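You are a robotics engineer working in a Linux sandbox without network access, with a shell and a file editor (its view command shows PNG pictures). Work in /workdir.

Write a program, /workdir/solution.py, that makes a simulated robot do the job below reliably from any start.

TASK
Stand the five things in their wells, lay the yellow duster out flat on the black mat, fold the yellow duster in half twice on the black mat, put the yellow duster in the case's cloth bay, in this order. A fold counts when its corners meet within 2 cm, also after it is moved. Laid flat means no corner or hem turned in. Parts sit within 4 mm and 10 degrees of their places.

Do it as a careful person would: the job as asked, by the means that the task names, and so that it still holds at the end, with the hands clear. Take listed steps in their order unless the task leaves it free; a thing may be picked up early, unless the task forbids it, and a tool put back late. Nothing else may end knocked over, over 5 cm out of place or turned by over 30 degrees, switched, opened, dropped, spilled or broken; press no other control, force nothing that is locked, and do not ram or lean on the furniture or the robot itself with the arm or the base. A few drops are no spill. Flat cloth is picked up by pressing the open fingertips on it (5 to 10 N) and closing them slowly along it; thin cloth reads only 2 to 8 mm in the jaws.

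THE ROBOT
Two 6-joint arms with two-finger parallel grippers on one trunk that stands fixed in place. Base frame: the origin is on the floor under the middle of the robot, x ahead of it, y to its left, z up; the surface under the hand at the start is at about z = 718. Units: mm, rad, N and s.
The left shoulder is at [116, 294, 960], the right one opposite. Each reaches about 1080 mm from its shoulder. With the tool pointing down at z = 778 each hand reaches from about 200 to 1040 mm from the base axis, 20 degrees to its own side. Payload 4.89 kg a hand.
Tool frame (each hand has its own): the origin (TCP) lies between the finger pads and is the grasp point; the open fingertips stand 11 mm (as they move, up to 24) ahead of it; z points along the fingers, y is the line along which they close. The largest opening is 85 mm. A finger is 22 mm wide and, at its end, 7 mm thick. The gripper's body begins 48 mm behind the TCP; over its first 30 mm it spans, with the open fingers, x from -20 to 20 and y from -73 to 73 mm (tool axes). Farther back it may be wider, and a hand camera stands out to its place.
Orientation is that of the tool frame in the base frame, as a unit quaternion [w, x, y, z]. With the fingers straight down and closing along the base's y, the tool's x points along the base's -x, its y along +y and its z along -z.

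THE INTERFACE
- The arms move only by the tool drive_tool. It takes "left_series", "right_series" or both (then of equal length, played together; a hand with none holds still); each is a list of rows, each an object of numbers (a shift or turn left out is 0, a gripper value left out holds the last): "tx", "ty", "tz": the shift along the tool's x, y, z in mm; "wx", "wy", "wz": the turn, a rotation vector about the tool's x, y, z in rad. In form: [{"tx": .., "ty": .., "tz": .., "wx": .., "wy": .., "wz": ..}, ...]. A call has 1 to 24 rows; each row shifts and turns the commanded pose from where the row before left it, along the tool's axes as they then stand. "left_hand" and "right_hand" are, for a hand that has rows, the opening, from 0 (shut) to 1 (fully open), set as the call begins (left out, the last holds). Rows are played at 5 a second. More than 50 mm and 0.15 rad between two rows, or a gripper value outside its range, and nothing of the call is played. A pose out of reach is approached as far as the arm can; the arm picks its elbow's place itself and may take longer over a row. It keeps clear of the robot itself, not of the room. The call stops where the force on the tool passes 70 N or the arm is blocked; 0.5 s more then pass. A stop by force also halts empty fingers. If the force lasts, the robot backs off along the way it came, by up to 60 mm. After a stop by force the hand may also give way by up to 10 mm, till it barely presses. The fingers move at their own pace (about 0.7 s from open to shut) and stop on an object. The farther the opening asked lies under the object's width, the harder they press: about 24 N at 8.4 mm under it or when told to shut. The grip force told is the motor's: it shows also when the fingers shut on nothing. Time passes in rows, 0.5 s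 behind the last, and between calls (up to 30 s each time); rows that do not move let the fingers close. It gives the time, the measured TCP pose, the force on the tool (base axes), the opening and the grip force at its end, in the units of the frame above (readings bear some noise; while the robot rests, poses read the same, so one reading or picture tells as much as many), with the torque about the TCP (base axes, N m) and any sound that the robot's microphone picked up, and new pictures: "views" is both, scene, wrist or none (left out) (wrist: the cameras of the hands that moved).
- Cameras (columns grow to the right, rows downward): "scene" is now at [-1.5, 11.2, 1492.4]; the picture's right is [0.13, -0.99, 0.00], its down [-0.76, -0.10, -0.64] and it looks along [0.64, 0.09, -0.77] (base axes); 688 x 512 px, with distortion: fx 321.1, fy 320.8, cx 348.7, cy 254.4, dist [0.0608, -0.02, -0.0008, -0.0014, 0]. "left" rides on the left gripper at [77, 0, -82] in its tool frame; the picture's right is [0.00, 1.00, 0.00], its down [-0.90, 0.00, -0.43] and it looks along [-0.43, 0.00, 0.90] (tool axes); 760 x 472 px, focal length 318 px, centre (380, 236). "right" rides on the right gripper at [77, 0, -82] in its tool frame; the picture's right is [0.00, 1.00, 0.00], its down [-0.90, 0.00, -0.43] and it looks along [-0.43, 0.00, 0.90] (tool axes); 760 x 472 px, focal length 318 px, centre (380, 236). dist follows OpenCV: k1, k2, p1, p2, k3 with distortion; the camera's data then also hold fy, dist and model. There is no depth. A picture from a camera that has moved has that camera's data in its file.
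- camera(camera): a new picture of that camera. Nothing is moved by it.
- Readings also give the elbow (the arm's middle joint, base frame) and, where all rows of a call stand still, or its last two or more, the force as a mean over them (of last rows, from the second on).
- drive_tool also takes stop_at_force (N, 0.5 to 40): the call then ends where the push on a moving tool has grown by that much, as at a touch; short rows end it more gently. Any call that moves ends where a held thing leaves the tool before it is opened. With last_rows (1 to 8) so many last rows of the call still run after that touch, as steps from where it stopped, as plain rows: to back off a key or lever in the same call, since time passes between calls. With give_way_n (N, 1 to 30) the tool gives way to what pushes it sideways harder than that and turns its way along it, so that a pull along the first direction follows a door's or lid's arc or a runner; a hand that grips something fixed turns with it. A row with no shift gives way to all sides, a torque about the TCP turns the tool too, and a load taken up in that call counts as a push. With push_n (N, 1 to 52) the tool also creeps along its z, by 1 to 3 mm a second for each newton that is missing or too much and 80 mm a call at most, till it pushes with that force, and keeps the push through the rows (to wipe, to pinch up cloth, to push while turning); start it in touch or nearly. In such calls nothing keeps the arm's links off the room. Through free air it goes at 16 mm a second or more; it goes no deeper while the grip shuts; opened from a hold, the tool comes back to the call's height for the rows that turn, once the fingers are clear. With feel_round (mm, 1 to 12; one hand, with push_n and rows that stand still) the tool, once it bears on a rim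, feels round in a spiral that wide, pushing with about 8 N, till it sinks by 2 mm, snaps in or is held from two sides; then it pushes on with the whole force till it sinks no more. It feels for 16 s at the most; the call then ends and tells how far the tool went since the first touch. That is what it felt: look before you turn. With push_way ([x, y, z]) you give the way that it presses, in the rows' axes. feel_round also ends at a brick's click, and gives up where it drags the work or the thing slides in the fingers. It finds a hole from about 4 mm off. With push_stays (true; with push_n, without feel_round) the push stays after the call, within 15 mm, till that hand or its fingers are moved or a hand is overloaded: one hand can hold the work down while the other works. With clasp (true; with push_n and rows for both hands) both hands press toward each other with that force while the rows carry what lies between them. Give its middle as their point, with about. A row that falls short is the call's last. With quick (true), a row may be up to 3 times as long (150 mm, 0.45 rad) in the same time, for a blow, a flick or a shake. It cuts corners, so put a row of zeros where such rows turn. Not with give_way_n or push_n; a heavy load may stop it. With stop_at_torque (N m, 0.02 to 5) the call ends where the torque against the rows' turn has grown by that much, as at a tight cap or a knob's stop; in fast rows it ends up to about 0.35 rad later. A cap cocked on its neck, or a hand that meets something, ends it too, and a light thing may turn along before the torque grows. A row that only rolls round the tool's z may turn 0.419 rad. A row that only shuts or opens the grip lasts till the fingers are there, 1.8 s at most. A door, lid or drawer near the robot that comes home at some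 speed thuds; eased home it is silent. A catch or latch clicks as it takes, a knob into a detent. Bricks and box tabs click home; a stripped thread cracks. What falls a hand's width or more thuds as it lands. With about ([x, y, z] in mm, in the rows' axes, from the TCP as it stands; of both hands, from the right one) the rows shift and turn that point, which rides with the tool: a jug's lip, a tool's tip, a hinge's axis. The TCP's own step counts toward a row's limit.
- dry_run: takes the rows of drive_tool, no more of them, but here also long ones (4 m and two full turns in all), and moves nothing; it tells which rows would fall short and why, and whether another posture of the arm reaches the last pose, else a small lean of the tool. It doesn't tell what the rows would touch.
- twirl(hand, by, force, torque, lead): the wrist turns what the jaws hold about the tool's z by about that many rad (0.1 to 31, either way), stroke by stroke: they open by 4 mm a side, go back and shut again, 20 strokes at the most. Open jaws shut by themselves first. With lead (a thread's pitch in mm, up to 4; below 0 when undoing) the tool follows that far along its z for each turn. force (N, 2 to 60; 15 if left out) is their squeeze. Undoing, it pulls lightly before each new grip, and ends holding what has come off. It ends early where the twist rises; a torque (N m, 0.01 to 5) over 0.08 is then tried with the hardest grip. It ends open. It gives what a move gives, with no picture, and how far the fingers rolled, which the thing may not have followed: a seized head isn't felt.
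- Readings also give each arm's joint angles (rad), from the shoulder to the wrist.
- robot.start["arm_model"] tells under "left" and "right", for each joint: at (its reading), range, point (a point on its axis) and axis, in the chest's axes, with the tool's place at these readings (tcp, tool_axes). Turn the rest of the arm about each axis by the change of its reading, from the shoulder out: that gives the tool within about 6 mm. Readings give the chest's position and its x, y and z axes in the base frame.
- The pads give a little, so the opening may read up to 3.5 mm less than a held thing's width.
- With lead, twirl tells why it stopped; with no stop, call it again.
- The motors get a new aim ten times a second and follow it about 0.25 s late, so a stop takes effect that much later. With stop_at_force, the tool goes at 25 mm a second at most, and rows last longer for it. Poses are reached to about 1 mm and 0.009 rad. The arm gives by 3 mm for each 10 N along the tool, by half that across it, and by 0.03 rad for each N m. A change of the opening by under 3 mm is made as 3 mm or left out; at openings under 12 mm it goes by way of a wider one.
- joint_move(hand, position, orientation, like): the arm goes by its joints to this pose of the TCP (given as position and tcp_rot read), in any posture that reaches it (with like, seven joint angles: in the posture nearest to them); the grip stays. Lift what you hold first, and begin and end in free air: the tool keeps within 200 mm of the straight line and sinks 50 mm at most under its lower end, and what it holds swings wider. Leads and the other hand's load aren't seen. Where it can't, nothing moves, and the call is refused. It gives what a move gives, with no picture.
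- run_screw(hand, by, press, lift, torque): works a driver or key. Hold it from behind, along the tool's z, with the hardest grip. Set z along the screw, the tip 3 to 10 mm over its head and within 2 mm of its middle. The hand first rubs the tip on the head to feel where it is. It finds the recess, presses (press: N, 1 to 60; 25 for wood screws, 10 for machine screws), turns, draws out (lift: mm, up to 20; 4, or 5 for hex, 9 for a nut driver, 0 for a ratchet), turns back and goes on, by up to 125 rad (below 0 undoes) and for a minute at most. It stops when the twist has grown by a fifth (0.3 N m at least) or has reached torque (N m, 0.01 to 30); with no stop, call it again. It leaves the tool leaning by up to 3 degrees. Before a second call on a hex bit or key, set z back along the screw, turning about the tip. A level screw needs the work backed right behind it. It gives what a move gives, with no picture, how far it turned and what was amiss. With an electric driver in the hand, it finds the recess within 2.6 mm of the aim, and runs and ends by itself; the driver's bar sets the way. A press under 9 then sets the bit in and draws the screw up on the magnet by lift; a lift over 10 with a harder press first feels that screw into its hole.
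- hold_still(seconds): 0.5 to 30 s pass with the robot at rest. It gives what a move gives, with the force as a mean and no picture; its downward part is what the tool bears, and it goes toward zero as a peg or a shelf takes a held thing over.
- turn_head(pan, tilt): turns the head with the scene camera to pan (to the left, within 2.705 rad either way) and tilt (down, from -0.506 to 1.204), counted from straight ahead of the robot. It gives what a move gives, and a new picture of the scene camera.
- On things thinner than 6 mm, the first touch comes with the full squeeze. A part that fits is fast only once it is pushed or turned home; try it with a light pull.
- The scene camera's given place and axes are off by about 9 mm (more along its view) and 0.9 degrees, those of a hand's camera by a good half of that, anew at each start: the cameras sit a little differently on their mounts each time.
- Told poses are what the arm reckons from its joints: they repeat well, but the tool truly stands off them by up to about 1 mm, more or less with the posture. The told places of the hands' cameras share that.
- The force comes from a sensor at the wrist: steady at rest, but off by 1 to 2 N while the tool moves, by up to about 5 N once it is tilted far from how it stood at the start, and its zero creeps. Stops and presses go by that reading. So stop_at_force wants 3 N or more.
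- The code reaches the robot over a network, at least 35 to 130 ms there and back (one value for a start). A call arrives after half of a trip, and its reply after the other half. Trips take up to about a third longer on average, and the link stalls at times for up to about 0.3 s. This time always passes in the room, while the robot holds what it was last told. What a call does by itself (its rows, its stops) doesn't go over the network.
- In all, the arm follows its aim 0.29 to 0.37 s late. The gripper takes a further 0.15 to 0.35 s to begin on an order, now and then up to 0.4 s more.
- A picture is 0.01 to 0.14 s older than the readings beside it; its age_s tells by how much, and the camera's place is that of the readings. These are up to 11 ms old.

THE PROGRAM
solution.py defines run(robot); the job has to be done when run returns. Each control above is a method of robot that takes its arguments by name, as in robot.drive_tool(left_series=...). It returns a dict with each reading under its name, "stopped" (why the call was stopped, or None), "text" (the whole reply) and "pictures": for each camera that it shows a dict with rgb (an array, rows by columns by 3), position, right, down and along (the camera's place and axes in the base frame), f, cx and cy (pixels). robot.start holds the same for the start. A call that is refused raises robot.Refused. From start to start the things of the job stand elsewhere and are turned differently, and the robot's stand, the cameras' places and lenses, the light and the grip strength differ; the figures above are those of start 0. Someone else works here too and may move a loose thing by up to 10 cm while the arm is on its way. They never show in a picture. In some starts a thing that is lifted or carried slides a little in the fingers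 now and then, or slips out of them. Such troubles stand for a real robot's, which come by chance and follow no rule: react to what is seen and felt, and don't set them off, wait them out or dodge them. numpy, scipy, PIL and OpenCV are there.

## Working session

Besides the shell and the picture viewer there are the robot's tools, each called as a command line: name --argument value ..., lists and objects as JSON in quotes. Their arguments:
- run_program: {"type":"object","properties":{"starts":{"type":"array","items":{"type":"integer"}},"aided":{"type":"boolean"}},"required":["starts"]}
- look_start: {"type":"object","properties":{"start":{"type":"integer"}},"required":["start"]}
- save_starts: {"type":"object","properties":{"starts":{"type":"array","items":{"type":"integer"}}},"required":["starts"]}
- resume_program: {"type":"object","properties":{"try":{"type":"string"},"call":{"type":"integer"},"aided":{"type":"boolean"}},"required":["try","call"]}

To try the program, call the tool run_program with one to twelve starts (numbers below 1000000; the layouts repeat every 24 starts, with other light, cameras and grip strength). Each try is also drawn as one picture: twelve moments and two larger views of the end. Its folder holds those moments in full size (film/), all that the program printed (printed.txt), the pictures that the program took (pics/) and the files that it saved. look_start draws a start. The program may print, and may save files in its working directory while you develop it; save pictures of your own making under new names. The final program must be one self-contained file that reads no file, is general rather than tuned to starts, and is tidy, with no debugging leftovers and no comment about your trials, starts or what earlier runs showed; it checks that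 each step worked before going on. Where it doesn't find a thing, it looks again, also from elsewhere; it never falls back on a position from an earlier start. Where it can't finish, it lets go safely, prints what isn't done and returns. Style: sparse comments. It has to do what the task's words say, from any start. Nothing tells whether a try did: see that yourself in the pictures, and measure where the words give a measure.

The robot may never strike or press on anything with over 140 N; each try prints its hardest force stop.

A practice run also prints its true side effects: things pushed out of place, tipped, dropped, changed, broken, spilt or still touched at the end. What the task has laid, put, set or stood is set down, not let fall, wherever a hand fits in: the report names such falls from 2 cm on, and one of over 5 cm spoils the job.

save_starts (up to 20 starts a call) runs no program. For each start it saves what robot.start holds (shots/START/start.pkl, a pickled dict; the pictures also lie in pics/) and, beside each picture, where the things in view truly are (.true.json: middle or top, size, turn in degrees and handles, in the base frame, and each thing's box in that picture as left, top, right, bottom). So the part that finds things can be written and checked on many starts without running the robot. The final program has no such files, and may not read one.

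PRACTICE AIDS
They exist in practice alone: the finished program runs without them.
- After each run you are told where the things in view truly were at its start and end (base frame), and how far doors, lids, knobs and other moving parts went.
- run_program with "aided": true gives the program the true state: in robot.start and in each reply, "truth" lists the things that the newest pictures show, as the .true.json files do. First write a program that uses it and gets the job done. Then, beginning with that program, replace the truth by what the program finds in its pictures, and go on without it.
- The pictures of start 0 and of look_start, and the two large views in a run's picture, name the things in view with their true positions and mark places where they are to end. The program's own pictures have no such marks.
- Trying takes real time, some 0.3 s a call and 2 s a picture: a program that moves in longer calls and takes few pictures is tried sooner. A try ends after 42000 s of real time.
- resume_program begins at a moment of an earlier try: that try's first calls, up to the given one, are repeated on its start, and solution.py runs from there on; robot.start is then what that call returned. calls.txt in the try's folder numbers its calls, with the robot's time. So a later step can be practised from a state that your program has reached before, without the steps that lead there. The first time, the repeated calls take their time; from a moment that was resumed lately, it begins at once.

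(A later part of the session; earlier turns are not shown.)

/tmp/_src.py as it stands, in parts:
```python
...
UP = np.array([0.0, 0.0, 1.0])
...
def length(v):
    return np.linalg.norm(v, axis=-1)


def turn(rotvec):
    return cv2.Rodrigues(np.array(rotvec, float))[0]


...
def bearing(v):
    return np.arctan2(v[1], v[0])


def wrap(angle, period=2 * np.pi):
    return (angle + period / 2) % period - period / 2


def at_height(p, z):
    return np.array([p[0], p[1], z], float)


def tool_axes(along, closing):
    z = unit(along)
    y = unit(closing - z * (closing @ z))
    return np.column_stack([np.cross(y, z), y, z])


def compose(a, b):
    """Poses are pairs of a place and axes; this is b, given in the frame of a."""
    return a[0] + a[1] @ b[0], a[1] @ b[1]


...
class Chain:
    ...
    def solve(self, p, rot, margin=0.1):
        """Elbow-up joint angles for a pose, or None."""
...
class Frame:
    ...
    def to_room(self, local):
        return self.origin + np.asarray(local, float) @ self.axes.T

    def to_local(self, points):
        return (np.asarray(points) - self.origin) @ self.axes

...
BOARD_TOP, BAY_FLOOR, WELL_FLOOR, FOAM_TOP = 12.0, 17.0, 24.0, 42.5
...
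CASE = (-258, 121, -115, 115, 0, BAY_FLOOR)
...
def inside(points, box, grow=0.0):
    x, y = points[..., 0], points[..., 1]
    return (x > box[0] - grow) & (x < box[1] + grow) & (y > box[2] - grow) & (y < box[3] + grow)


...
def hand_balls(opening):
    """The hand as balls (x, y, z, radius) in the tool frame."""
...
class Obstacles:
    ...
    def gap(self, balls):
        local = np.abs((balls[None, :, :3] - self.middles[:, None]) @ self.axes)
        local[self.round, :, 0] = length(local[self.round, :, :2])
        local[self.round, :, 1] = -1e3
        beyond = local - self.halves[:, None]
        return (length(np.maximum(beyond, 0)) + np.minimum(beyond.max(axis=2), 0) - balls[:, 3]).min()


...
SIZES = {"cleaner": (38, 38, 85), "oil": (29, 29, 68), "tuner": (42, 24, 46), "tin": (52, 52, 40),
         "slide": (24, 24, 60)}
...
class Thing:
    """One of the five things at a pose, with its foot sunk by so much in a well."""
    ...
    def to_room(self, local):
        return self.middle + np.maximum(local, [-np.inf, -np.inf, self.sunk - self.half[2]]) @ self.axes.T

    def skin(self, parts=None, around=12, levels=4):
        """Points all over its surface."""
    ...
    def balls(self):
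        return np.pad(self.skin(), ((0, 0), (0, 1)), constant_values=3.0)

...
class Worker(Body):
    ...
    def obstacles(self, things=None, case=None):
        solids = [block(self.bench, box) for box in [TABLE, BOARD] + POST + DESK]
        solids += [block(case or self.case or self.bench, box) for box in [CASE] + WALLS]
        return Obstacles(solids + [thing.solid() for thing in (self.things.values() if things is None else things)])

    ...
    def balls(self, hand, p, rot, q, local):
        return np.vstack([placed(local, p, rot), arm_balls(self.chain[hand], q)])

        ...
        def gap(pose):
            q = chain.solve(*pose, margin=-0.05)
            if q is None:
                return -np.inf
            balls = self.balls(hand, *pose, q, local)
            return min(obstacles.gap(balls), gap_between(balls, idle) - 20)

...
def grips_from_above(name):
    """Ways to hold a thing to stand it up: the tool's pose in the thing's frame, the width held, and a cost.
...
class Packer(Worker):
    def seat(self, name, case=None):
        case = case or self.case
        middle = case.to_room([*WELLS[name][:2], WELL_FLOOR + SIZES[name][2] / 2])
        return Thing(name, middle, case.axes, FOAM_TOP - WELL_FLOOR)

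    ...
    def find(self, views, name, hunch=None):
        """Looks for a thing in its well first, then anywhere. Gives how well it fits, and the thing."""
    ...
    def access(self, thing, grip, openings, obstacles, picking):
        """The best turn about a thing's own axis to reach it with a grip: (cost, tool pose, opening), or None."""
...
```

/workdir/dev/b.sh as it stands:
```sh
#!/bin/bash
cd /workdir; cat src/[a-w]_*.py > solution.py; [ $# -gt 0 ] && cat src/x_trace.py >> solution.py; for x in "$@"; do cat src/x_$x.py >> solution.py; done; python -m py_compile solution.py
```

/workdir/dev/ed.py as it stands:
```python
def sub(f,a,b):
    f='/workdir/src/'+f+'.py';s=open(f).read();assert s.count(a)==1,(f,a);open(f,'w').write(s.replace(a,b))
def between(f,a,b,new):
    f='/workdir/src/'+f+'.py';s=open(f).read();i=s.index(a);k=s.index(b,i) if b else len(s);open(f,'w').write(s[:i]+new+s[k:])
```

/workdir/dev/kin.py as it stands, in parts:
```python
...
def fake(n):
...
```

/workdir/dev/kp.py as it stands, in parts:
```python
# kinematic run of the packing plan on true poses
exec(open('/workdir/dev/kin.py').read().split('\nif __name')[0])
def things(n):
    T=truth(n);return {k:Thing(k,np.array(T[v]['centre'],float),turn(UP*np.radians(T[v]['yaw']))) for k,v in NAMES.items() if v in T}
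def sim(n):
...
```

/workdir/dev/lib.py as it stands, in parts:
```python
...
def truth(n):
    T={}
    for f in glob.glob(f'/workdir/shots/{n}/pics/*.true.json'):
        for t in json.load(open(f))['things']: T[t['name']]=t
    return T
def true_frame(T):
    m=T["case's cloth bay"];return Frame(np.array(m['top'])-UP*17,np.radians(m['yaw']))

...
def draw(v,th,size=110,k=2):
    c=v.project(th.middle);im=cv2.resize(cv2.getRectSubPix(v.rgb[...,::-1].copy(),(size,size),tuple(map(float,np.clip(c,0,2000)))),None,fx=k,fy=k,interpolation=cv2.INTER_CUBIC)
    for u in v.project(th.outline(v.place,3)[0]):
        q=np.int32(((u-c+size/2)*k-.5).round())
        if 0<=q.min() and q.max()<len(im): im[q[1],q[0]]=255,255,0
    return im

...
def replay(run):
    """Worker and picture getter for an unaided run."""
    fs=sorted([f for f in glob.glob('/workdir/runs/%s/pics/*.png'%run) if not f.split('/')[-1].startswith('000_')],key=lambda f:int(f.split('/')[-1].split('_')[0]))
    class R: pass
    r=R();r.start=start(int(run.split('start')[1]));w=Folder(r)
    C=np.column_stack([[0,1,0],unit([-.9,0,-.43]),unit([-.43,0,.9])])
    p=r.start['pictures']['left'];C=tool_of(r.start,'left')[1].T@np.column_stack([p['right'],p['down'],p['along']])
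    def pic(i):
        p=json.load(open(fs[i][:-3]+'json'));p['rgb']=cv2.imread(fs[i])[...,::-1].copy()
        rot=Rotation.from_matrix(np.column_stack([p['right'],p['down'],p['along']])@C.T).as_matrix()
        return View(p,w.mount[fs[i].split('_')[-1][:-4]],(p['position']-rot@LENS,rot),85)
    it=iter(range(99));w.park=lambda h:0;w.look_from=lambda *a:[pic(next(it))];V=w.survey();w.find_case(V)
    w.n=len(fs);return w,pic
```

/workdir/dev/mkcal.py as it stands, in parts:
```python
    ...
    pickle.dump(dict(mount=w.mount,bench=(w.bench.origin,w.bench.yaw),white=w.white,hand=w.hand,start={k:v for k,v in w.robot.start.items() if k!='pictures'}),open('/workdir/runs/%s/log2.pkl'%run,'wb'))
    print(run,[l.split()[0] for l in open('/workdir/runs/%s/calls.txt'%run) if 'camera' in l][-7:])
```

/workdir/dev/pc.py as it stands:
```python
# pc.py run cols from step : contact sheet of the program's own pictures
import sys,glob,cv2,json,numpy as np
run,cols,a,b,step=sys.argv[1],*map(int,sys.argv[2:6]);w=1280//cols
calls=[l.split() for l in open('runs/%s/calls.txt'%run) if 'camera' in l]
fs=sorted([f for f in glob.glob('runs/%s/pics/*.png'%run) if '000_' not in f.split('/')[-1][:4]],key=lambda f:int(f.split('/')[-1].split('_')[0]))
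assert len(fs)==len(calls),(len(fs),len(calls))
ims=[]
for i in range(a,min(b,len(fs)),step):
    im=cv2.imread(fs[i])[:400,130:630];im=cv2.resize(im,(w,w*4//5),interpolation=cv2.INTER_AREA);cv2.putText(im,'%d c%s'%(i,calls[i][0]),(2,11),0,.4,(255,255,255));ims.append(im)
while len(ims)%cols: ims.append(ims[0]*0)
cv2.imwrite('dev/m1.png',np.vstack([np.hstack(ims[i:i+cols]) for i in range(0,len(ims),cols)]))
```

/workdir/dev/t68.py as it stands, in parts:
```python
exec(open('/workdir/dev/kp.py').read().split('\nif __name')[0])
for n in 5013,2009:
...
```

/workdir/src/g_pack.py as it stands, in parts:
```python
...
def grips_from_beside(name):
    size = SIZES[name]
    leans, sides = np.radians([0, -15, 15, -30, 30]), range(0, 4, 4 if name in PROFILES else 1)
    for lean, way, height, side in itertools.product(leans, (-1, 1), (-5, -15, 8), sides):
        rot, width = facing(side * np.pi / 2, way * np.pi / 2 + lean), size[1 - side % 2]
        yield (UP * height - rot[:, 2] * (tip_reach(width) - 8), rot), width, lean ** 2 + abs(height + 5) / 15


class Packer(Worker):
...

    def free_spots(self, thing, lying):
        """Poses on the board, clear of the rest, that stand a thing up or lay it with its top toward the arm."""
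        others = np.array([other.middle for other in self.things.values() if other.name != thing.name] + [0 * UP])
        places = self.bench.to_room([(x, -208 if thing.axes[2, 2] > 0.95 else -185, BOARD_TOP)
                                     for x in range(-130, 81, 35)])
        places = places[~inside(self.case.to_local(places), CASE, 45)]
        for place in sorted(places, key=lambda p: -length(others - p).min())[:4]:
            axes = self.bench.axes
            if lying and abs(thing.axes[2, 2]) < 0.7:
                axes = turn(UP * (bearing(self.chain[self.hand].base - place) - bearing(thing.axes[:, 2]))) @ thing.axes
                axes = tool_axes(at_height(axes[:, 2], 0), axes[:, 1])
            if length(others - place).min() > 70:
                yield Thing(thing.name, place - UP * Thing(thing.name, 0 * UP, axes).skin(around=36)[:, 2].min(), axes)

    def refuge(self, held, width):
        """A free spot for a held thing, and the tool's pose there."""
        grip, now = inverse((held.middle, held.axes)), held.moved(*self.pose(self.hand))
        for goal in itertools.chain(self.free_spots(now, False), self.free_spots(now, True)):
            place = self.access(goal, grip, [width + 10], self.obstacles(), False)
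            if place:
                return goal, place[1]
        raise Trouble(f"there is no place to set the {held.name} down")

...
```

run_program --starts '[5013,2009,2034]'

```text
start 5013: the program ran to its end; ended at 872 s after 430 calls; force stops 0; side effects: none; picture: runs/103_start5013/film.png
truly, at the start (base frame, mm): brass slide middle [1060.0, 399.0, 771.0], turned 166.0 degrees; fret paste tin middle [722.0, 478.0, 756.0], turned -63.0 degrees; pocket tuner middle [1147.0, 406.0, 750.0], turned -16.0 degrees; gloss cleaner bottle middle [970.0, 456.0, 783.0], turned -157.0 degrees; string oil bottle middle [898.0, 457.0, 775.0], turned -2.0 degrees; yellow duster middle [472.0, 219.0, 745.0], its own corners [[390.0, 184.0, 730.0], [481.0, 238.0, 730.0], [598.0, 207.0, 730.0], [434.0, 127.0, 730.0]], 30% lying open; black mat top [481.0, 233.0, 729.0], turned 5.0 degrees; case's cloth bay top [848.0, 234.0, 746.0], turned -175.0 degrees; coiled lead middle [513.0, -156.0, 1289.0], turned -175.0 degrees; coiled lead middle [433.0, -264.0, 1139.0], turned -85.0 degrees; coiled lead middle [531.0, -355.0, 1239.0], turned 5.0 degrees
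truly, at the end (base frame, mm): brass slide middle [991.0, 259.0, 783.0], turned 165.0 degrees; fret paste tin middle [1062.0, 266.0, 773.0], turned -153.0 degrees; pocket tuner middle [1147.0, 406.0, 750.0], turned -16.0 degrees; gloss cleaner bottle middle [1070.0, 190.0, 795.0], turned 157.0 degrees; string oil bottle middle [1001.0, 183.0, 787.0], turned -21.0 degrees; yellow duster middle [472.0, 219.0, 745.0], its own corners [[390.0, 184.0, 730.0], [481.0, 238.0, 730.0], [598.0, 207.0, 730.0], [434.0, 127.0, 730.0]], 30% lying open; black mat top [481.0, 233.0, 729.0], turned 5.0 degrees; case's cloth bay top [848.0, 234.0, 746.0], turned -175.0 degrees; coiled lead middle [433.0, -264.0, 1139.0], turned -85.0 degrees; coiled lead middle [531.0, -355.0, 1239.0], turned 5.0 degrees; coiled lead middle [513.0, -156.0, 1289.0], turned -175.0 degrees
truly, parts that move: cassette winder crank turns from 0 (shut) to 360 (open) degrees: -0 at the start, -0 to -0 on the way, -0 at the end
Looking again: what is left can't be reached.
Looking again: what is left can't be reached.
Looking again: what is left can't be reached.
Looking again: what is left can't be reached.
Looking again: what is left can't be reached.
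Looking again: what is left can't be reached.
Looking again: what is left can't be reached.
Looking again: what is left can't be reached.
Looking again: what is left can't be reached.
Looking again: what is left can't be reached.
Looking again: what is left can't be reached.
Looking again: what is left can't be reached.
Looking again: what is left can't be reached.
Looking again: what is left can't be reached.
Looking again: what is left can't be reached.
Looking again: what is left can't be reached.
Looking again: what is left can't be reached.
Looking again: what is left can't be reached.
Looking again: what is left can't be reached.
Looking again: what is left can't be reached.
Stopped: not in its well: tuner. Not done: stand the five things in their wells; lay the duster flat; fold the duster in half; fold the duster again; put the duster in its bay with its corners together.

start 2009: the program ran to its end; ended at 4054 s after 1510 calls; force stops 0; side effects: none; picture: runs/103_start2009/film.png
truly, at the start (base frame, mm): brass slide middle [928.0, 391.0, 760.0], turned 168.0 degrees; fret paste tin middle [1109.0, 370.0, 750.0], turned -97.0 degrees; pocket tuner middle [1115.0, 253.0, 753.0], turned 17.0 degrees; gloss cleaner bottle middle [869.0, 303.0, 784.0], turned -98.0 degrees; string oil bottle middle [670.0, 260.0, 776.0], turned 132.0 degrees; yellow duster middle [517.0, 94.0, 746.0], its own corners [[431.0, 64.0, 731.0], [525.0, 108.0, 731.0], [645.0, 88.0, 731.0], [476.0, 8.0, 731.0]], 31% lying open; black mat top [458.0, 104.0, 730.0], turned 6.0 degrees; case's cloth bay top [825.0, 113.0, 747.0], turned -174.0 degrees; coiled lead middle [420.0, -393.0, 1140.0], turned -84.0 degrees; coiled lead middle [498.0, -284.0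, 1290.0], turned -174.0 degrees
truly, at the end (base frame, mm): brass slide middle [967.0, 141.0, 784.0], turned 150.0 degrees; fret paste tin middle [1036.0, 148.0, 774.0], turned -107.0 degrees; pocket tuner middle [998.0, 211.0, 777.0], turned -173.0 degrees; gloss cleaner bottle middle [1047.0, 72.0, 796.0], turned -118.0 degrees; string oil bottle middle [978.0, 64.0, 788.0], turned 152.0 degrees; yellow duster middle [821.0, 115.0, 751.0], its own corners [[738.0, 176.0, 748.0], [741.0, 177.0, 754.0], [738.0, 182.0, 758.0], [751.0, 173.0, 755.0]], 27% lying open; black mat top [458.0, 104.0, 730.0], turned 6.0 degrees; case's cloth bay top [823.0, 111.0, 747.0], turned -173.0 degrees; coiled lead middle [420.0, -393.0, 1140.0], turned -84.0 degrees; coiled lead middle [498.0, -285.0, 1290.0], turned -173.0 degrees
truly, parts that move: cassette winder crank turns from 0 (shut) to 360 (open) degrees: -0 at the start, -0 to -0 on the way, -0 at the end
Done: the five things stand in their wells and the duster lies folded in its bay.

start 2034: the program ran to its end; ended at 5768 s after 2181 calls; force stops 0; side effects: none; picture: runs/103_start2034/film.png
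truly, at the start (base frame, mm): brass slide middle [1088.0, 172.0, 772.0], turned -76.0 degrees; fret paste tin middle [956.0, 263.0, 762.0], turned -179.0 degrees; pocket tuner middle [875.0, 204.0, 765.0], turned 65.0 degrees; gloss cleaner bottle middle [785.0, 255.0, 784.0], turned 171.0 degrees; string oil bottle middle [795.0, 178.0, 776.0], turned -108.0 degrees; yellow duster middle [562.0, 62.0, 746.0], its own corners [[481.0, 81.0, 731.0], [576.0, 64.0, 731.0], [674.0, -18.0, 731.0], [477.0, 10.0, 731.0]], 32% lying open; black mat top [510.0, 60.0, 730.0], turned 0.0 degrees; case's cloth bay top [875.0, 27.0, 747.0], turned -180.0 degrees; coiled lead middle [416.0, -430.0, 1140.0], turned -90.0 degrees; coiled lead middle [506.0, -330.0, 1290.0], turned -180.0 degrees; care case job board middle [945.0, 85.0, 736.0], turned -180.0 degrees
truly, at the end (base frame, mm): brass slide middle [1014.0, 39.0, 784.0], turned -87.0 degrees; fret paste tin middle [1085.0, 38.0, 774.0], turned -170.0 degrees; pocket tuner middle [1055.0, 103.0, 777.0], turned 179.0 degrees; gloss cleaner bottle middle [1086.0, -40.0, 796.0], turned -91.0 degrees; string oil bottle middle [1015.0, -39.0, 788.0], turned 110.0 degrees; yellow duster middle [864.0, 29.0, 751.0], its own corners [[801.0, 101.0, 767.0], [798.0, 101.0, 767.0], [798.0, 111.0, 748.0], [811.0, 91.0, 748.0]], 26% lying open; black mat top [510.0, 60.0, 730.0], turned 0.0 degrees; case's cloth bay top [869.0, 28.0, 747.0], turned 179.0 degrees; coiled lead middle [416.0, -430.0, 1140.0], turned -90.0 degrees; coiled lead middle [506.0, -330.0, 1290.0], turned -179.0 degrees; coiled lead middle [506.0, -530.0, 1240.0], turned 0.0 degrees
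truly, parts that move: cassette winder crank turns from 0 (shut) to 360 (open) degrees: -0 at the start, -0 to -0 on the way, -0 at the end
Stopped: the duster won't lie as it should. Not done: put the duster in its bay with its corners together.
```

```bash
cd /workdir && grep -c camera runs/103_start2034/calls.txt runs/103_start2009/calls.txt; python dev/pc.py 103_start2034 12 36 400 3
```

```text
runs/103_start2034/calls.txt:330
runs/103_start2009/calls.txt:229
```

View /workdir/dev/m1.png

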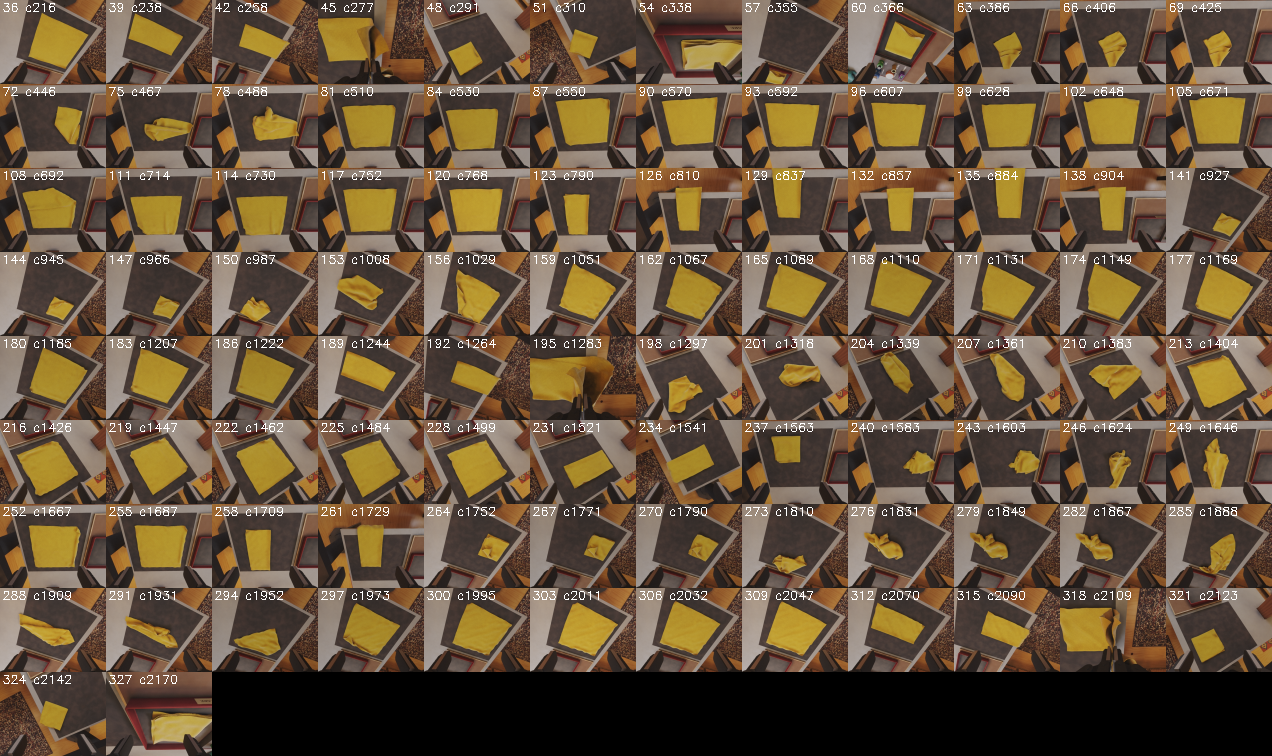

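```bash
cd /workdir && cat > dev/pl.py <<'E'
# pl.py run cols i j k ... : chosen pictures
import sys,glob,cv2,json,numpy as np
run,cols,*I=sys.argv[1],*map(int,sys.argv[2:]);w=1500//cols
calls=[l.split() for l in open('runs/%s/calls.txt'%run) if 'camera' in l]
fs=sorted([f for f in glob.glob('runs/%s/pics/*.png'%run) if '000_' not in f.split('/')[-1][:4]],key=lambda f:int(f.split('/')[-1].split('_')[0]))
ims=[]
for i in I:
    im=cv2.imread(fs[i])[:400,130:630];im=cv2.resize(im,(w,w*4//5),interpolation=cv2.INTER_AREA);cv2.putText(im,'%d c%s'%(i,calls[i][0]),(2,11),0,.4,(255,255,255));ims.append(im)
while len(ims)%cols: ims.append(ims[0]*0)
cv2.imwrite('dev/m1.png',np.vstack([np.hstack(ims[i:i+cols]) for i in range(0,len(ims),cols)]))
E
python dev/pl.py 103_start2034 6 47 50 52 53 55 60  138 139 140 141 195 197  235 237 238 239 240 241  262 264 320 323 326 328
```

```text
(no output)
```

View /workdir/dev/m1.png

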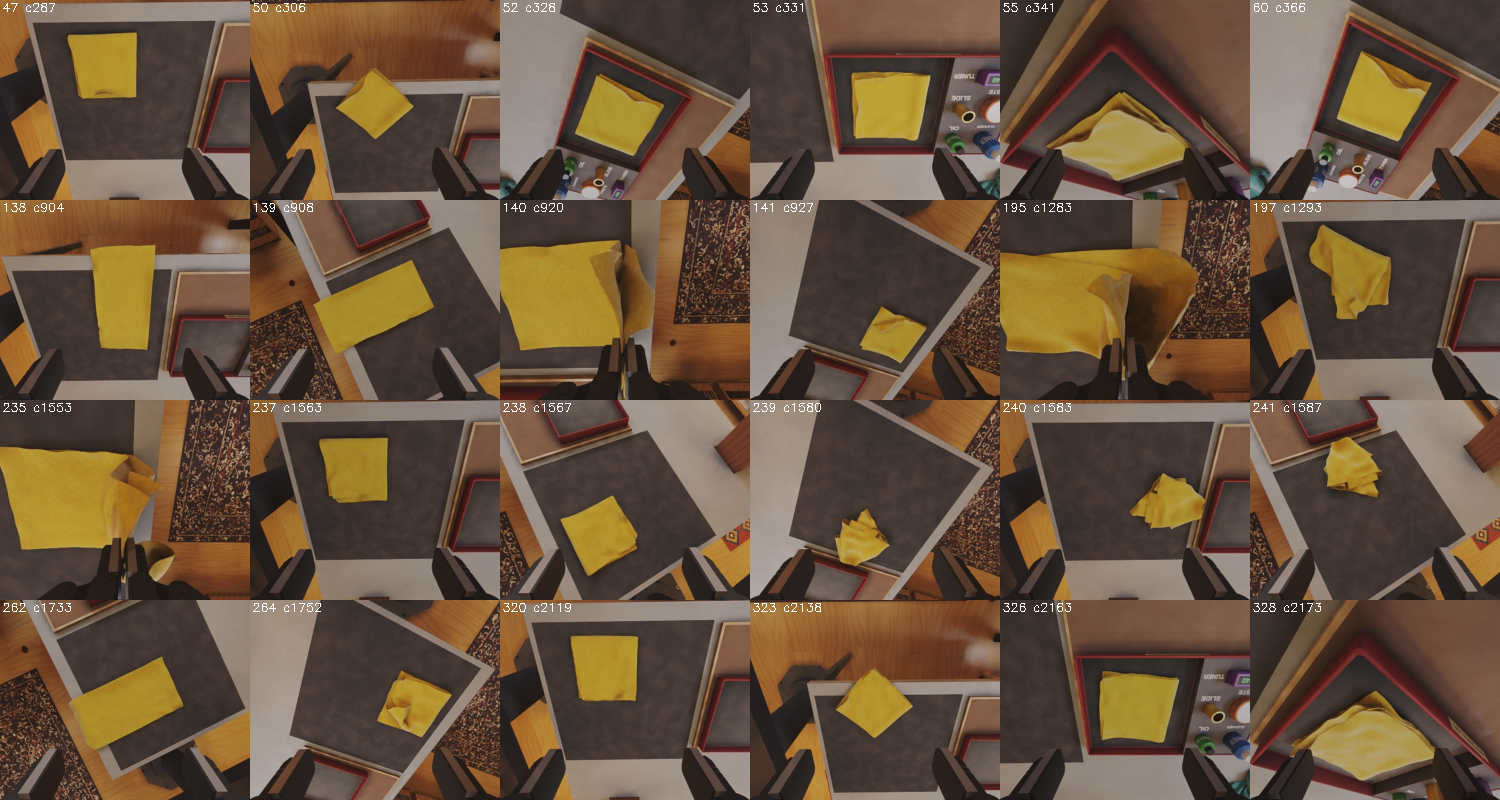

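```bash
cd /workdir && cat > dev/t70.py <<'E'
exec(open('/workdir/dev/kp.py').read().split('\nif __name')[0])
w,pic=replay('103_start5013');T=true_frame(truth(5013));print(T.to_local(w.bench.origin),np.degrees(w.bench.yaw-T.yaw),w.n)
w.things={k:w.seat(k) for k in SIZES if k!='tuner'};t0=things(5013)['tuner']
for a in (4,6,8):
    s,t=w.find([pic(w.n-i) for i in range(a-3,a+1)],'tuner');print(s,t.middle-t0.middle,np.degrees(bearing(t.axes[:,0])),t.axes[:,2])
O=w.obstacles();c=w.chain['left']
for g,wd,cost in grips_from_above('tuner'):
    for a in 0,np.pi:
        P=compose((t.middle,t.axes@turn(UP*a)),g);q=c.solve(*P,.0)
        if q is not None:
            B=w.balls('left',*P,q,hand_balls(wd+16));G=np.array([O.gap(b[None]) for b in B]);i=G.argmin()
            print(round(cost,2),g[0],'e%.2f'%q[2],G.min().round(1),i,w.bench.to_local(B[i,:3]).round(),B[i,3],bool(w.access(t,g,[wd+26,wd+16,wd+8],O,True)))
cv2.imwrite('dev/m1.png',np.hstack([draw(pic(w.n-i),t) for i in range(1,7)]))
E
python dev/t70.py
```

```text
[ 0.04 -0.69 -0.56] 360.23161633033953 131
0.6713704534851718 [ 1.52 -1.14 -2.27] -119.01484674180439 [ 0.95 -0.31 -0.01]
0.6177513379218404 [ 1.54 -1.01 -2.36] -89.15733633986609 [ 0.95 -0.32  0.01]
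0.660484260968512 [ 1.08 -0.79 -2.08] -97.63157788481078 [ 0.95 -0.3   0.  ]
```

```bash
cd /workdir && sed -n 75,312p src/d_things.py
```

```text
        parts = PROFILES.get(self.name, ())
        if len(parts) > 1:
            points = np.vstack([points * 0.2 + UP * (2 * self.half[2] - down) for down in (3, 11)])
            seen = ~hidden(points, eye, parts[:1])
        else:
            points = points * (0.35 if self.round else np.array([0.25, 0.1, 0])) + UP * 2 * self.half[2]
            seen = np.full(4, eye[2] > 2 * self.half[2] + 0.25 * length(eye[:2]))
        return self.to_room(points[seen] - UP * self.half[2])

    def twins(self):
        """Poses in which its coloured part fills about the same room."""
        if not self.round:
            return [Thing(self.name, self.middle, self.axes @ turn([0, k * np.pi / 2, 0])) for k in (1, 2, 3)]
        cap = 2 * self.half[2] - PROFILES[self.name][0][-1][1]
        return [Thing(self.name, self.to_room(-UP * cap), self.axes @ turn([np.pi, 0, 0]))]

    def outline(self, eye, spacing=5.0):
        """The edges seen from eye, as points and tangents."""
        eye = (eye - self.middle) @ self.axes + UP * self.half[2]
        edges = []
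        if self.round:
            parts = PROFILES[self.name]
            for part in parts:
                edges += [(points[seen], along[seen]) for points, along in lathe_edges(part, eye, spacing)
                          for seen in [~hidden(points, eye, [other for other in parts if other is not part])]]
            if self.name in TOP_RINGS and eye[2] > 2 * self.half[2] + 0.2 * length(eye[:2]):
                edges.append(circle(TOP_RINGS[self.name], 2 * self.half[2], spacing * 0.7))
        else:
            eye = eye - UP * self.half[2]
            for (i, j, k), sj, sk in itertools.product(((0, 1, 2), (1, 2, 0), (2, 0, 1)), (-1, 1), (-1, 1)):
                if (eye[j] * sj > self.half[j]) != (eye[k] * sk > self.half[k]):
                    points = np.zeros((int(2 * self.half[i] / spacing), 3))
                    points[:, i] = np.linspace(-1, 1, len(points)) * (self.half[i] - 3)
                    points[:, j], points[:, k] = sj * (self.half[j] - 0.4), sk * (self.half[k] - 0.4)
                    edges.append((points + UP * self.half[2], np.tile(np.eye(3)[i], (len(points), 1))))
        points, along = (np.vstack(part) for part in zip(*edges))
        return self.to_room(points - UP * self.half[2]), along @ self.axes.T


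def circle(radius, z, spacing):
    angles = np.linspace(0, 2 * np.pi, int(2 * np.pi * radius / spacing), endpoint=False)
    ring = np.column_stack([np.cos(angles), np.sin(angles), 0 * angles])
    return ring * radius + UP * z, ring[:, [1, 0, 2]] * [-1, 1, 0]


def lathe_edges(profile, eye, spacing):
    """The outline of a convex round part: its rims where one side of them is seen, and its two flanks."""
    corners = np.array([(0, profile[0][1])] + profile + [(0, profile[-1][1])], float)
    normals = np.diff(corners, axis=0)[:, ::-1] * [1, -1]
    for (radius, z), below, above in zip(profile, normals, normals[1:]):
        points, along = circle(radius, z, spacing)
        sight = np.column_stack([points[:, :2] @ eye[:2] / radius - radius, eye[2] - points[:, 2]])
        edge = (sight @ below > 0) != (sight @ above > 0)
        yield points[edge], along[edge]
    (radius, low), (_, high) = profile[:2]
    for side in (-1, 1) if length(eye[:2]) > radius * 1.2 else ():
        count = int((high - low) * length(unit(eye)[:2]) / spacing)
        flank = heading(bearing(eye) + side * np.arccos(radius / length(eye[:2]))) * radius
        yield flank + UP * np.linspace(low + 2, high - 2, count)[:, None], np.tile(UP, (count, 1))


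def hidden(points, eye, parts):
    sight = (eye - points) / length(eye - points)[:, None]
    probes = points + sight * np.array([2, 5, 9, 14, 22, 35])[:, None, None]
    covered = np.zeros(len(points), bool)
    for part in parts:
        covered |= np.any((length(probes[..., :2]) < part[0][0]) & (probes[..., 2] > part[0][1])
                          & (probes[..., 2] < part[-1][1]), axis=0)
    return covered


class Evidence:
    """What one picture tells about one of the things."""

    def __init__(self, view, name, white, bench, others=()):
        self.view = view
        colours = view.smooth * np.float32(white.mean() / white)
        logs = np.log(colours + 25)
        self.tint = tint(name, colours).astype(np.float32)
        self.layers = np.dstack([logs.mean(axis=2), 2 * (logs[..., 0] - logs[..., 1]),
                                 2 * (logs[..., 1] - logs[..., 2])])
        dx, dy = (cv2.Sobel(self.layers, cv2.CV_32F, *order) / 8 for order in ((1, 0), (0, 1)))
        self.tensor = np.dstack([np.sum(a * b, axis=2) for a, b in ((dx, dx), (dx, dy), (dy, dy))])
        self.usable = view.clear.copy()
        for other in others:
            self.usable &= ~view.shadow(other.skin())
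        rows, columns = np.indices(view.grey.shape)
        self.telling = self.usable.copy()
        if name in ("tin", "slide"):
            # The floor and the duster have much the same colours as these two.
            over_table = inside(bench.to_local(view.on_level(np.dstack([columns, rows]), bench.origin[2])), TABLE, -8)
            blobs, _ = ndimage.label(over_table & (yellowness(colours) > 0.3))
            large = np.bincount(blobs.ravel()) > 5000 * view.scale(bench.to_room(MAT)) ** 2
            self.telling &= over_table & ~ndimage.binary_dilation(large[blobs] & (blobs > 0), iterations=3)
        bright = colours.max(axis=2) / white.mean()
        light, dark, plain = ramp(bright, 0.5, 0.8), ramp(-bright, -0.7, -0.45), 1 - self.tint
        digits = ramp(cv2.blur(logs[..., 1] - logs[..., 0], (5, 5)), -0.05, 0.05)
        self.crown = {"cleaner": plain * light, "oil": plain * (0.4 + 0.6 * dark), "slide": dark, "tin": plain,
                      "tuner": 2 * digits - 0.5}[name]

    def lines(self, thing, spacing):
        """Outline points, their pixels and their outward normals in the picture."""
        points, along = thing.outline(self.view.place, spacing)
        pixels = self.view.project(points)
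        normals = (self.view.project(points + along) - pixels)[:, ::-1] * [1, -1]
        return points, pixels, normals / np.maximum(length(normals), 1e-9)[:, None]

    def scores(self, thing, shifts=np.zeros((1, 3))):
        """For shifted copies of a thing: how well edges and colour fit, and how much of it is in view."""
        _, pixels, normals = self.lines(thing, 5.0)
        middle = self.view.project(thing.middle)
        slides = self.view.project(thing.middle + shifts)[:, None] - middle
        hull = cv2.convexHull(np.float32(self.view.project(thing.skin(1, levels=2))))[:, 0]
        hull = np.vstack([hull, (hull + np.roll(hull, 1, axis=0)) / 2])
        centre = (hull.min(axis=0) + hull.max(axis=0)) / 2

        def at(places):
            spots = np.clip((places + slides).round().astype(int), 0, np.array(self.tint.shape[::-1]) - 1)
            return spots[..., 1], spots[..., 0]

        def mean(values, weights):
            return np.sum(values * weights, axis=1) / (weights.sum(axis=1) + 2)

        spots = at(pixels)
        tensor, seen = self.tensor[spots], self.usable[spots]
        across = np.sum(tensor * np.column_stack([normals[:, 0] ** 2, 2 * normals.prod(axis=1), normals[:, 1] ** 2]), 2)
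        edges = mean((across / (tensor[..., 0] + tensor[..., 2] + 0.04 ** 2)) ** 2, seen)
        inner = at(np.vstack([centre + (hull - centre) * k for k in (0.75, 0.92)]))
        outer = at(centre + (hull - centre) * 1.3)
        colour = mean(self.tint[inner], self.telling[inner]) - mean(self.tint[outer], self.telling[outer])
        top = at(self.view.project(thing.crown(self.view.place)))
        return 0.6 * edges + 0.35 * colour + 0.2 * mean(self.crown[top] - 0.5, self.usable[top]), seen.mean(axis=1)

    def edges(self, thing, reach):
        """Outline points, the pixels of the edges found near them, and the normals there."""
        points, pixels, normals = self.lines(thing, 2.5)
        steps = np.arange(-reach - 1, reach + 1.01, 0.25)
        lines = np.clip(pixels[:, None] + steps[:, None] * normals[:, None], -9, 9999).astype(np.float32)
        profile = cv2.remap(self.layers, lines, None, cv2.INTER_CUBIC)
        slope = length(ndimage.gaussian_filter1d(profile, 2.0, axis=1, order=1, mode="nearest")) * 4
        peaks = slope * (slope == ndimage.maximum_filter1d(slope, 5, axis=1)) * (np.abs(steps) < reach)
        best = (np.sqrt(peaks) * (1 - 0.5 * (steps / reach) ** 2)).argmax(axis=1)
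        pixels = pixels + steps[best][:, None] * normals
        spots = np.clip(pixels.round().astype(int), 0, np.array(self.tint.shape[::-1]) - 1)
        found = self.usable[spots[:, 1], spots[:, 0]] & (peaks[np.arange(len(best)), best] > 0.025)
        return points[found], pixels[found], normals[found]


def fitness(evidence, thing, shifts=np.zeros((1, 3))):
    scores, shares = np.array([e.scores(thing, shifts) for e in evidence]).transpose(1, 0, 2)
    return np.sum(scores * shares, axis=0) / (shares.sum(axis=0) + 0.1 * len(evidence))


def snap(evidence, thing, reaches, leeway=(10, 10, 10, 0.3, 0.3, 0.3), axes=np.eye(3)):
    """Draws a thing's outline onto the edges in the pictures. leeway is its likely error along and about axes."""
    def varied(x):
        shift, spin = (x * leeway).reshape(2, 3) @ axes.T
        return Thing(thing.name, thing.middle + shift, turn(spin) @ thing.axes, thing.sunk)

    def errors(x):
        now = varied(x)
        return np.concatenate([np.sum((view.project(now.to_room(local)) - pixels) * normals, axis=1)
                               for view, local, pixels, normals in edges])

    x = np.zeros(6)
    for reach in reaches:
        now = varied(x)
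        edges = [(e.view, (points - now.middle) @ now.axes, pixels, normals) for e in evidence
                 for points, pixels, normals in [e.edges(now, max(2, reach * e.view.scale(now.middle)))]]
        for _ in range(4):
            miss = errors(x)
            slopes = np.column_stack([(errors(x + step) - miss) / 1e-3 for step in np.eye(6) * 1e-3])
            weighted = slopes.T / (1 + (miss / max(0.7, reach / 2)) ** 2)
            x = x - np.linalg.solve(weighted @ slopes + np.eye(6), weighted @ miss + x)
    return varied(x)


def attitudes(name):
    """Ways in which a thing may stand, lean or lie."""
    if name in PROFILES:
        rings = ((0, 1), (0.2, 6), (0.42, 10), (1.15, 20), (1.36, 20), (1.57, 24), (1.8, 20), (np.pi, 1))
        return [turn(heading(a) * tilt) for tilt, count in rings[:6 if name == "slide" else 8]
                for a in np.linspace(0, 2 * np.pi, count, endpoint=False)]
    leans = [np.eye(3)] + [turn(heading(a * np.pi / 4) * tilt) for a in range(8) for tilt in (0.27, 0.52)]
    rests = [np.eye(3), turn([np.pi / 2, 0, 0]), turn([0, np.pi / 2, 0])]
    return [lean @ turn(UP * a) @ rest for lean in leans for rest in rests for a in np.arange(12) * np.pi / 12]


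def likely_spots(evidence, name, bench):
    """Places on the bench where the pictures agree on a patch of a thing's colour."""
    xs, ys = np.arange(-560, 580, 4.0), np.arange(-310, 220, 4.0)
    points = np.array([bench.grid(xs, ys, z) for z in (15, 30, 45, 60, 75)])
    total, count = 0, 0
    for e in evidence:
        values = e.view.sample(e.tint * e.telling, points)
        near, wide = (ndimage.uniform_filter(values, (1, n, n)) for n in (SIZES[name][1] // 4 | 1, 31))
        total = total + np.sqrt(np.maximum(near - wide, 0))
        count = count + e.view.sample(e.usable, points)
    votes = total / (count + 0.5)
    for _ in range(4):
        best = np.unravel_index(votes.argmax(), votes.shape)
        if votes[best] < 0.1:
            return
        yield points[best]
        votes[length((points - points[best])[..., :2]) < 45] = 0


def find_thing(evidence, name, bench, clearance, hunch=None):
    """The pose that explains the pictures best, and its score. clearance gives heights over what is underneath."""
    def judged(guess):
        fitted = snap(evidence, guess, (4, 3, 2, 1))
        hover = abs(clearance(fitted.skin(around=24, levels=12), -2).min())
        return fitness(evidence, fitted)[0] - 0.15 * ramp(hover, 3, 25) + 0.02 * fitted.axes[2, 2], fitted

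    def rested(spot, attitude):
        thing = Thing(name, spot, bench.axes @ attitude)
        shifts = offsets - UP * clearance(thing.skin() + offsets[:, None], -3).min(axis=1)[:, None]
        scores = fitness(evidence, thing, shifts)
        return scores.max(), thing.moved(shifts[scores.argmax()])

    def improved(so_far, guesses, count):
        leaders = sorted(guesses, key=lambda pair: -pair[0])[:count]
        return max([so_far] + [judged(thing) for _, thing in leaders], key=lambda pair: pair[0])

    ticks = np.arange(-21, 21.1, 3)
    offsets = bench.grid(ticks, ticks).reshape(-1, 3) - bench.origin
    best = judged(hunch) if hunch and evidence else (-1.0, None)
    for spot in likely_spots(evidence, name, bench) if evidence else ():
        tries = [rested(spot, attitude) for attitude in attitudes(name)]
        best = improved(improved(best, tries[:1], 1), tries, 7)
        for _ in range(3):
            best = improved(best, [best] + [(0, twin) for twin in best[1].twins()], 4)
        if best[0] > 0.6:
            return best
    if name in PROFILES and evidence:
        tiles = bench.grid(np.arange(-400, 300, 45), np.arange(-255, 140, 45), 35).reshape(-1, 3)
        best = improved(best, [rested(spot, np.eye(3)) for spot in tiles], 4)
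    return best
```

View /workdir/dev/m1.png

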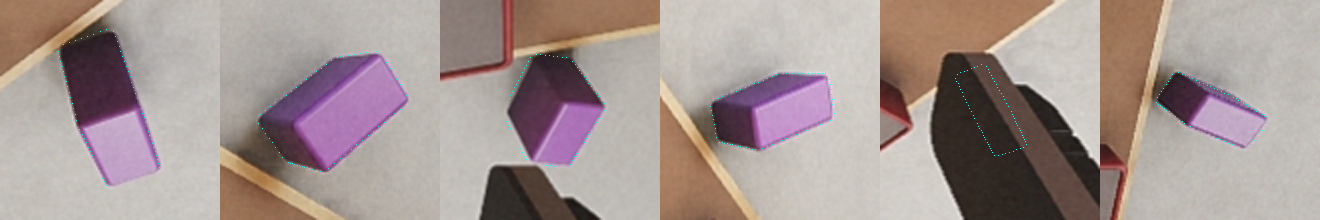

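```bash
cd /workdir && sed -i 's/np.radians(\[0, -15, 15, -30, 30\]), range/np.radians([0, -15, 15, -30, 30, -51, 51]), range/' src/g_pack.py && cat > dev/t70.py <<'E'
exec(open('/workdir/dev/kp.py').read().split('\nif __name')[0])
t_=things
def things(n):
    T=t_(n);t=T['tuner'];T['tuner']=Thing('tuner',t.middle+[1.3,-1,-2],t.axes@turn([0,np.pi/2,0]));return T
print(sim(5013))
w=fake(5013);t=things(5013)['tuner'];del w.things['tuner'];O=w.obstacles()
for g,wd,cost in grips_from_beside('tuner'):
    a=w.access(t,g,[wd+26,wd+16,wd+8],O,True)
    if a: print(cost,g[0],a[0],[bool(w.access(s,g,[wd+10],O,False)) for s in w.free_spots(t,True)])
E
python dev/t70.py
```

```text
5013 tin(36,e2.04>e0.61) cleaner(36,e1.15>e0.41) oil(24,e1.35>e0.68) slide(24,e0.41>e0.86) !what is left can't be reached 4s
1.4589765755318957 [  9.89  -0.   -27.22] 2.6882769292297937 [False, False, False, False]
1.4589765755318957 [ -9.89   0.   -27.22] 2.6882769292297937 [False, False, False, False]
```

```bash
cd /workdir && python - <<'E'
exec(open('/workdir/dev/ed.py').read())
between('g_pack','    def free_spots','    def refuge','''    def free_spots(self, thing, lying):
        """Poses on the board, clear of the rest, that stand a thing up or lay it, best with its top toward the arm."""
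        others = np.array([other.middle for other in self.things.values() if other.name != thing.name] + [0 * UP])
        places = self.bench.to_room([(x, -208 if thing.axes[2, 2] > 0.95 else -185, BOARD_TOP)
                                     for x in range(-130, 81, 35)])
        places = sorted(places[~inside(self.case.to_local(places), CASE, 45)], key=lambda p: -length(others - p).min())
        lying = lying and abs(thing.axes[2, 2]) < 0.7
        for share, place in itertools.product((1, 0.5, 0) if lying else (0,), places[:4]):
            axes = self.bench.axes
            if lying:
                swing = wrap(bearing(self.chain[self.hand].base - place) - bearing(thing.axes[:, 2]))
                axes = turn(UP * swing * share) @ tool_axes(at_height(thing.axes[:, 2], 0), thing.axes[:, 1])
            if length(others - place).min() > 70:
                yield Thing(thing.name, place - UP * Thing(thing.name, 0 * UP, axes).skin(around=36)[:, 2].min(), axes)

''')
sub('g_pack','''    leans, sides = np.radians([0, -15, 15, -30, 30, -51, 51]), range''','''    leans, sides = np.radians([0, -15, 15, -30, 30, -51, 51]), range''')
E
python dev/t70.py | head -1; (timeout 500 python dev/kp.py $(seq 7000 7009) 4004 > /tmp/o1 &  timeout 500 python dev/kp.py $(seq 7010 7019) > /tmp/o2; wait); grep -h -e '!' -e 4004 /tmp/o1 /tmp/o2; cat /tmp/o1 /tmp/o2 | wc -l
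```

```text
5013 tin(36,e2.04>e0.61) cleaner(36,e1.15>e0.41) oil(24,e1.35>e0.68) slide(24,e0.41>e0.86) tuner(50,e0.16>e1.27)*tuner(34,e1.45>e2.09)*tuner(24,e1.87>e0.69)  4s
4004 tin(24,e2.17>e0.63) cleaner(36,e1.92>e0.56) oil(24,e1.15>e0.72) slide(11,e1.27>e0.75) tuner(24,e0.38>e0.71)  2s
21
```

```bash
cd /workdir && dev/b.sh && awk 'length>120' solution.py; cp solution.py dev/solution_104.py; rm -rf dev/src_104; cp -r src dev/src_104
```

```text
(no output)
```

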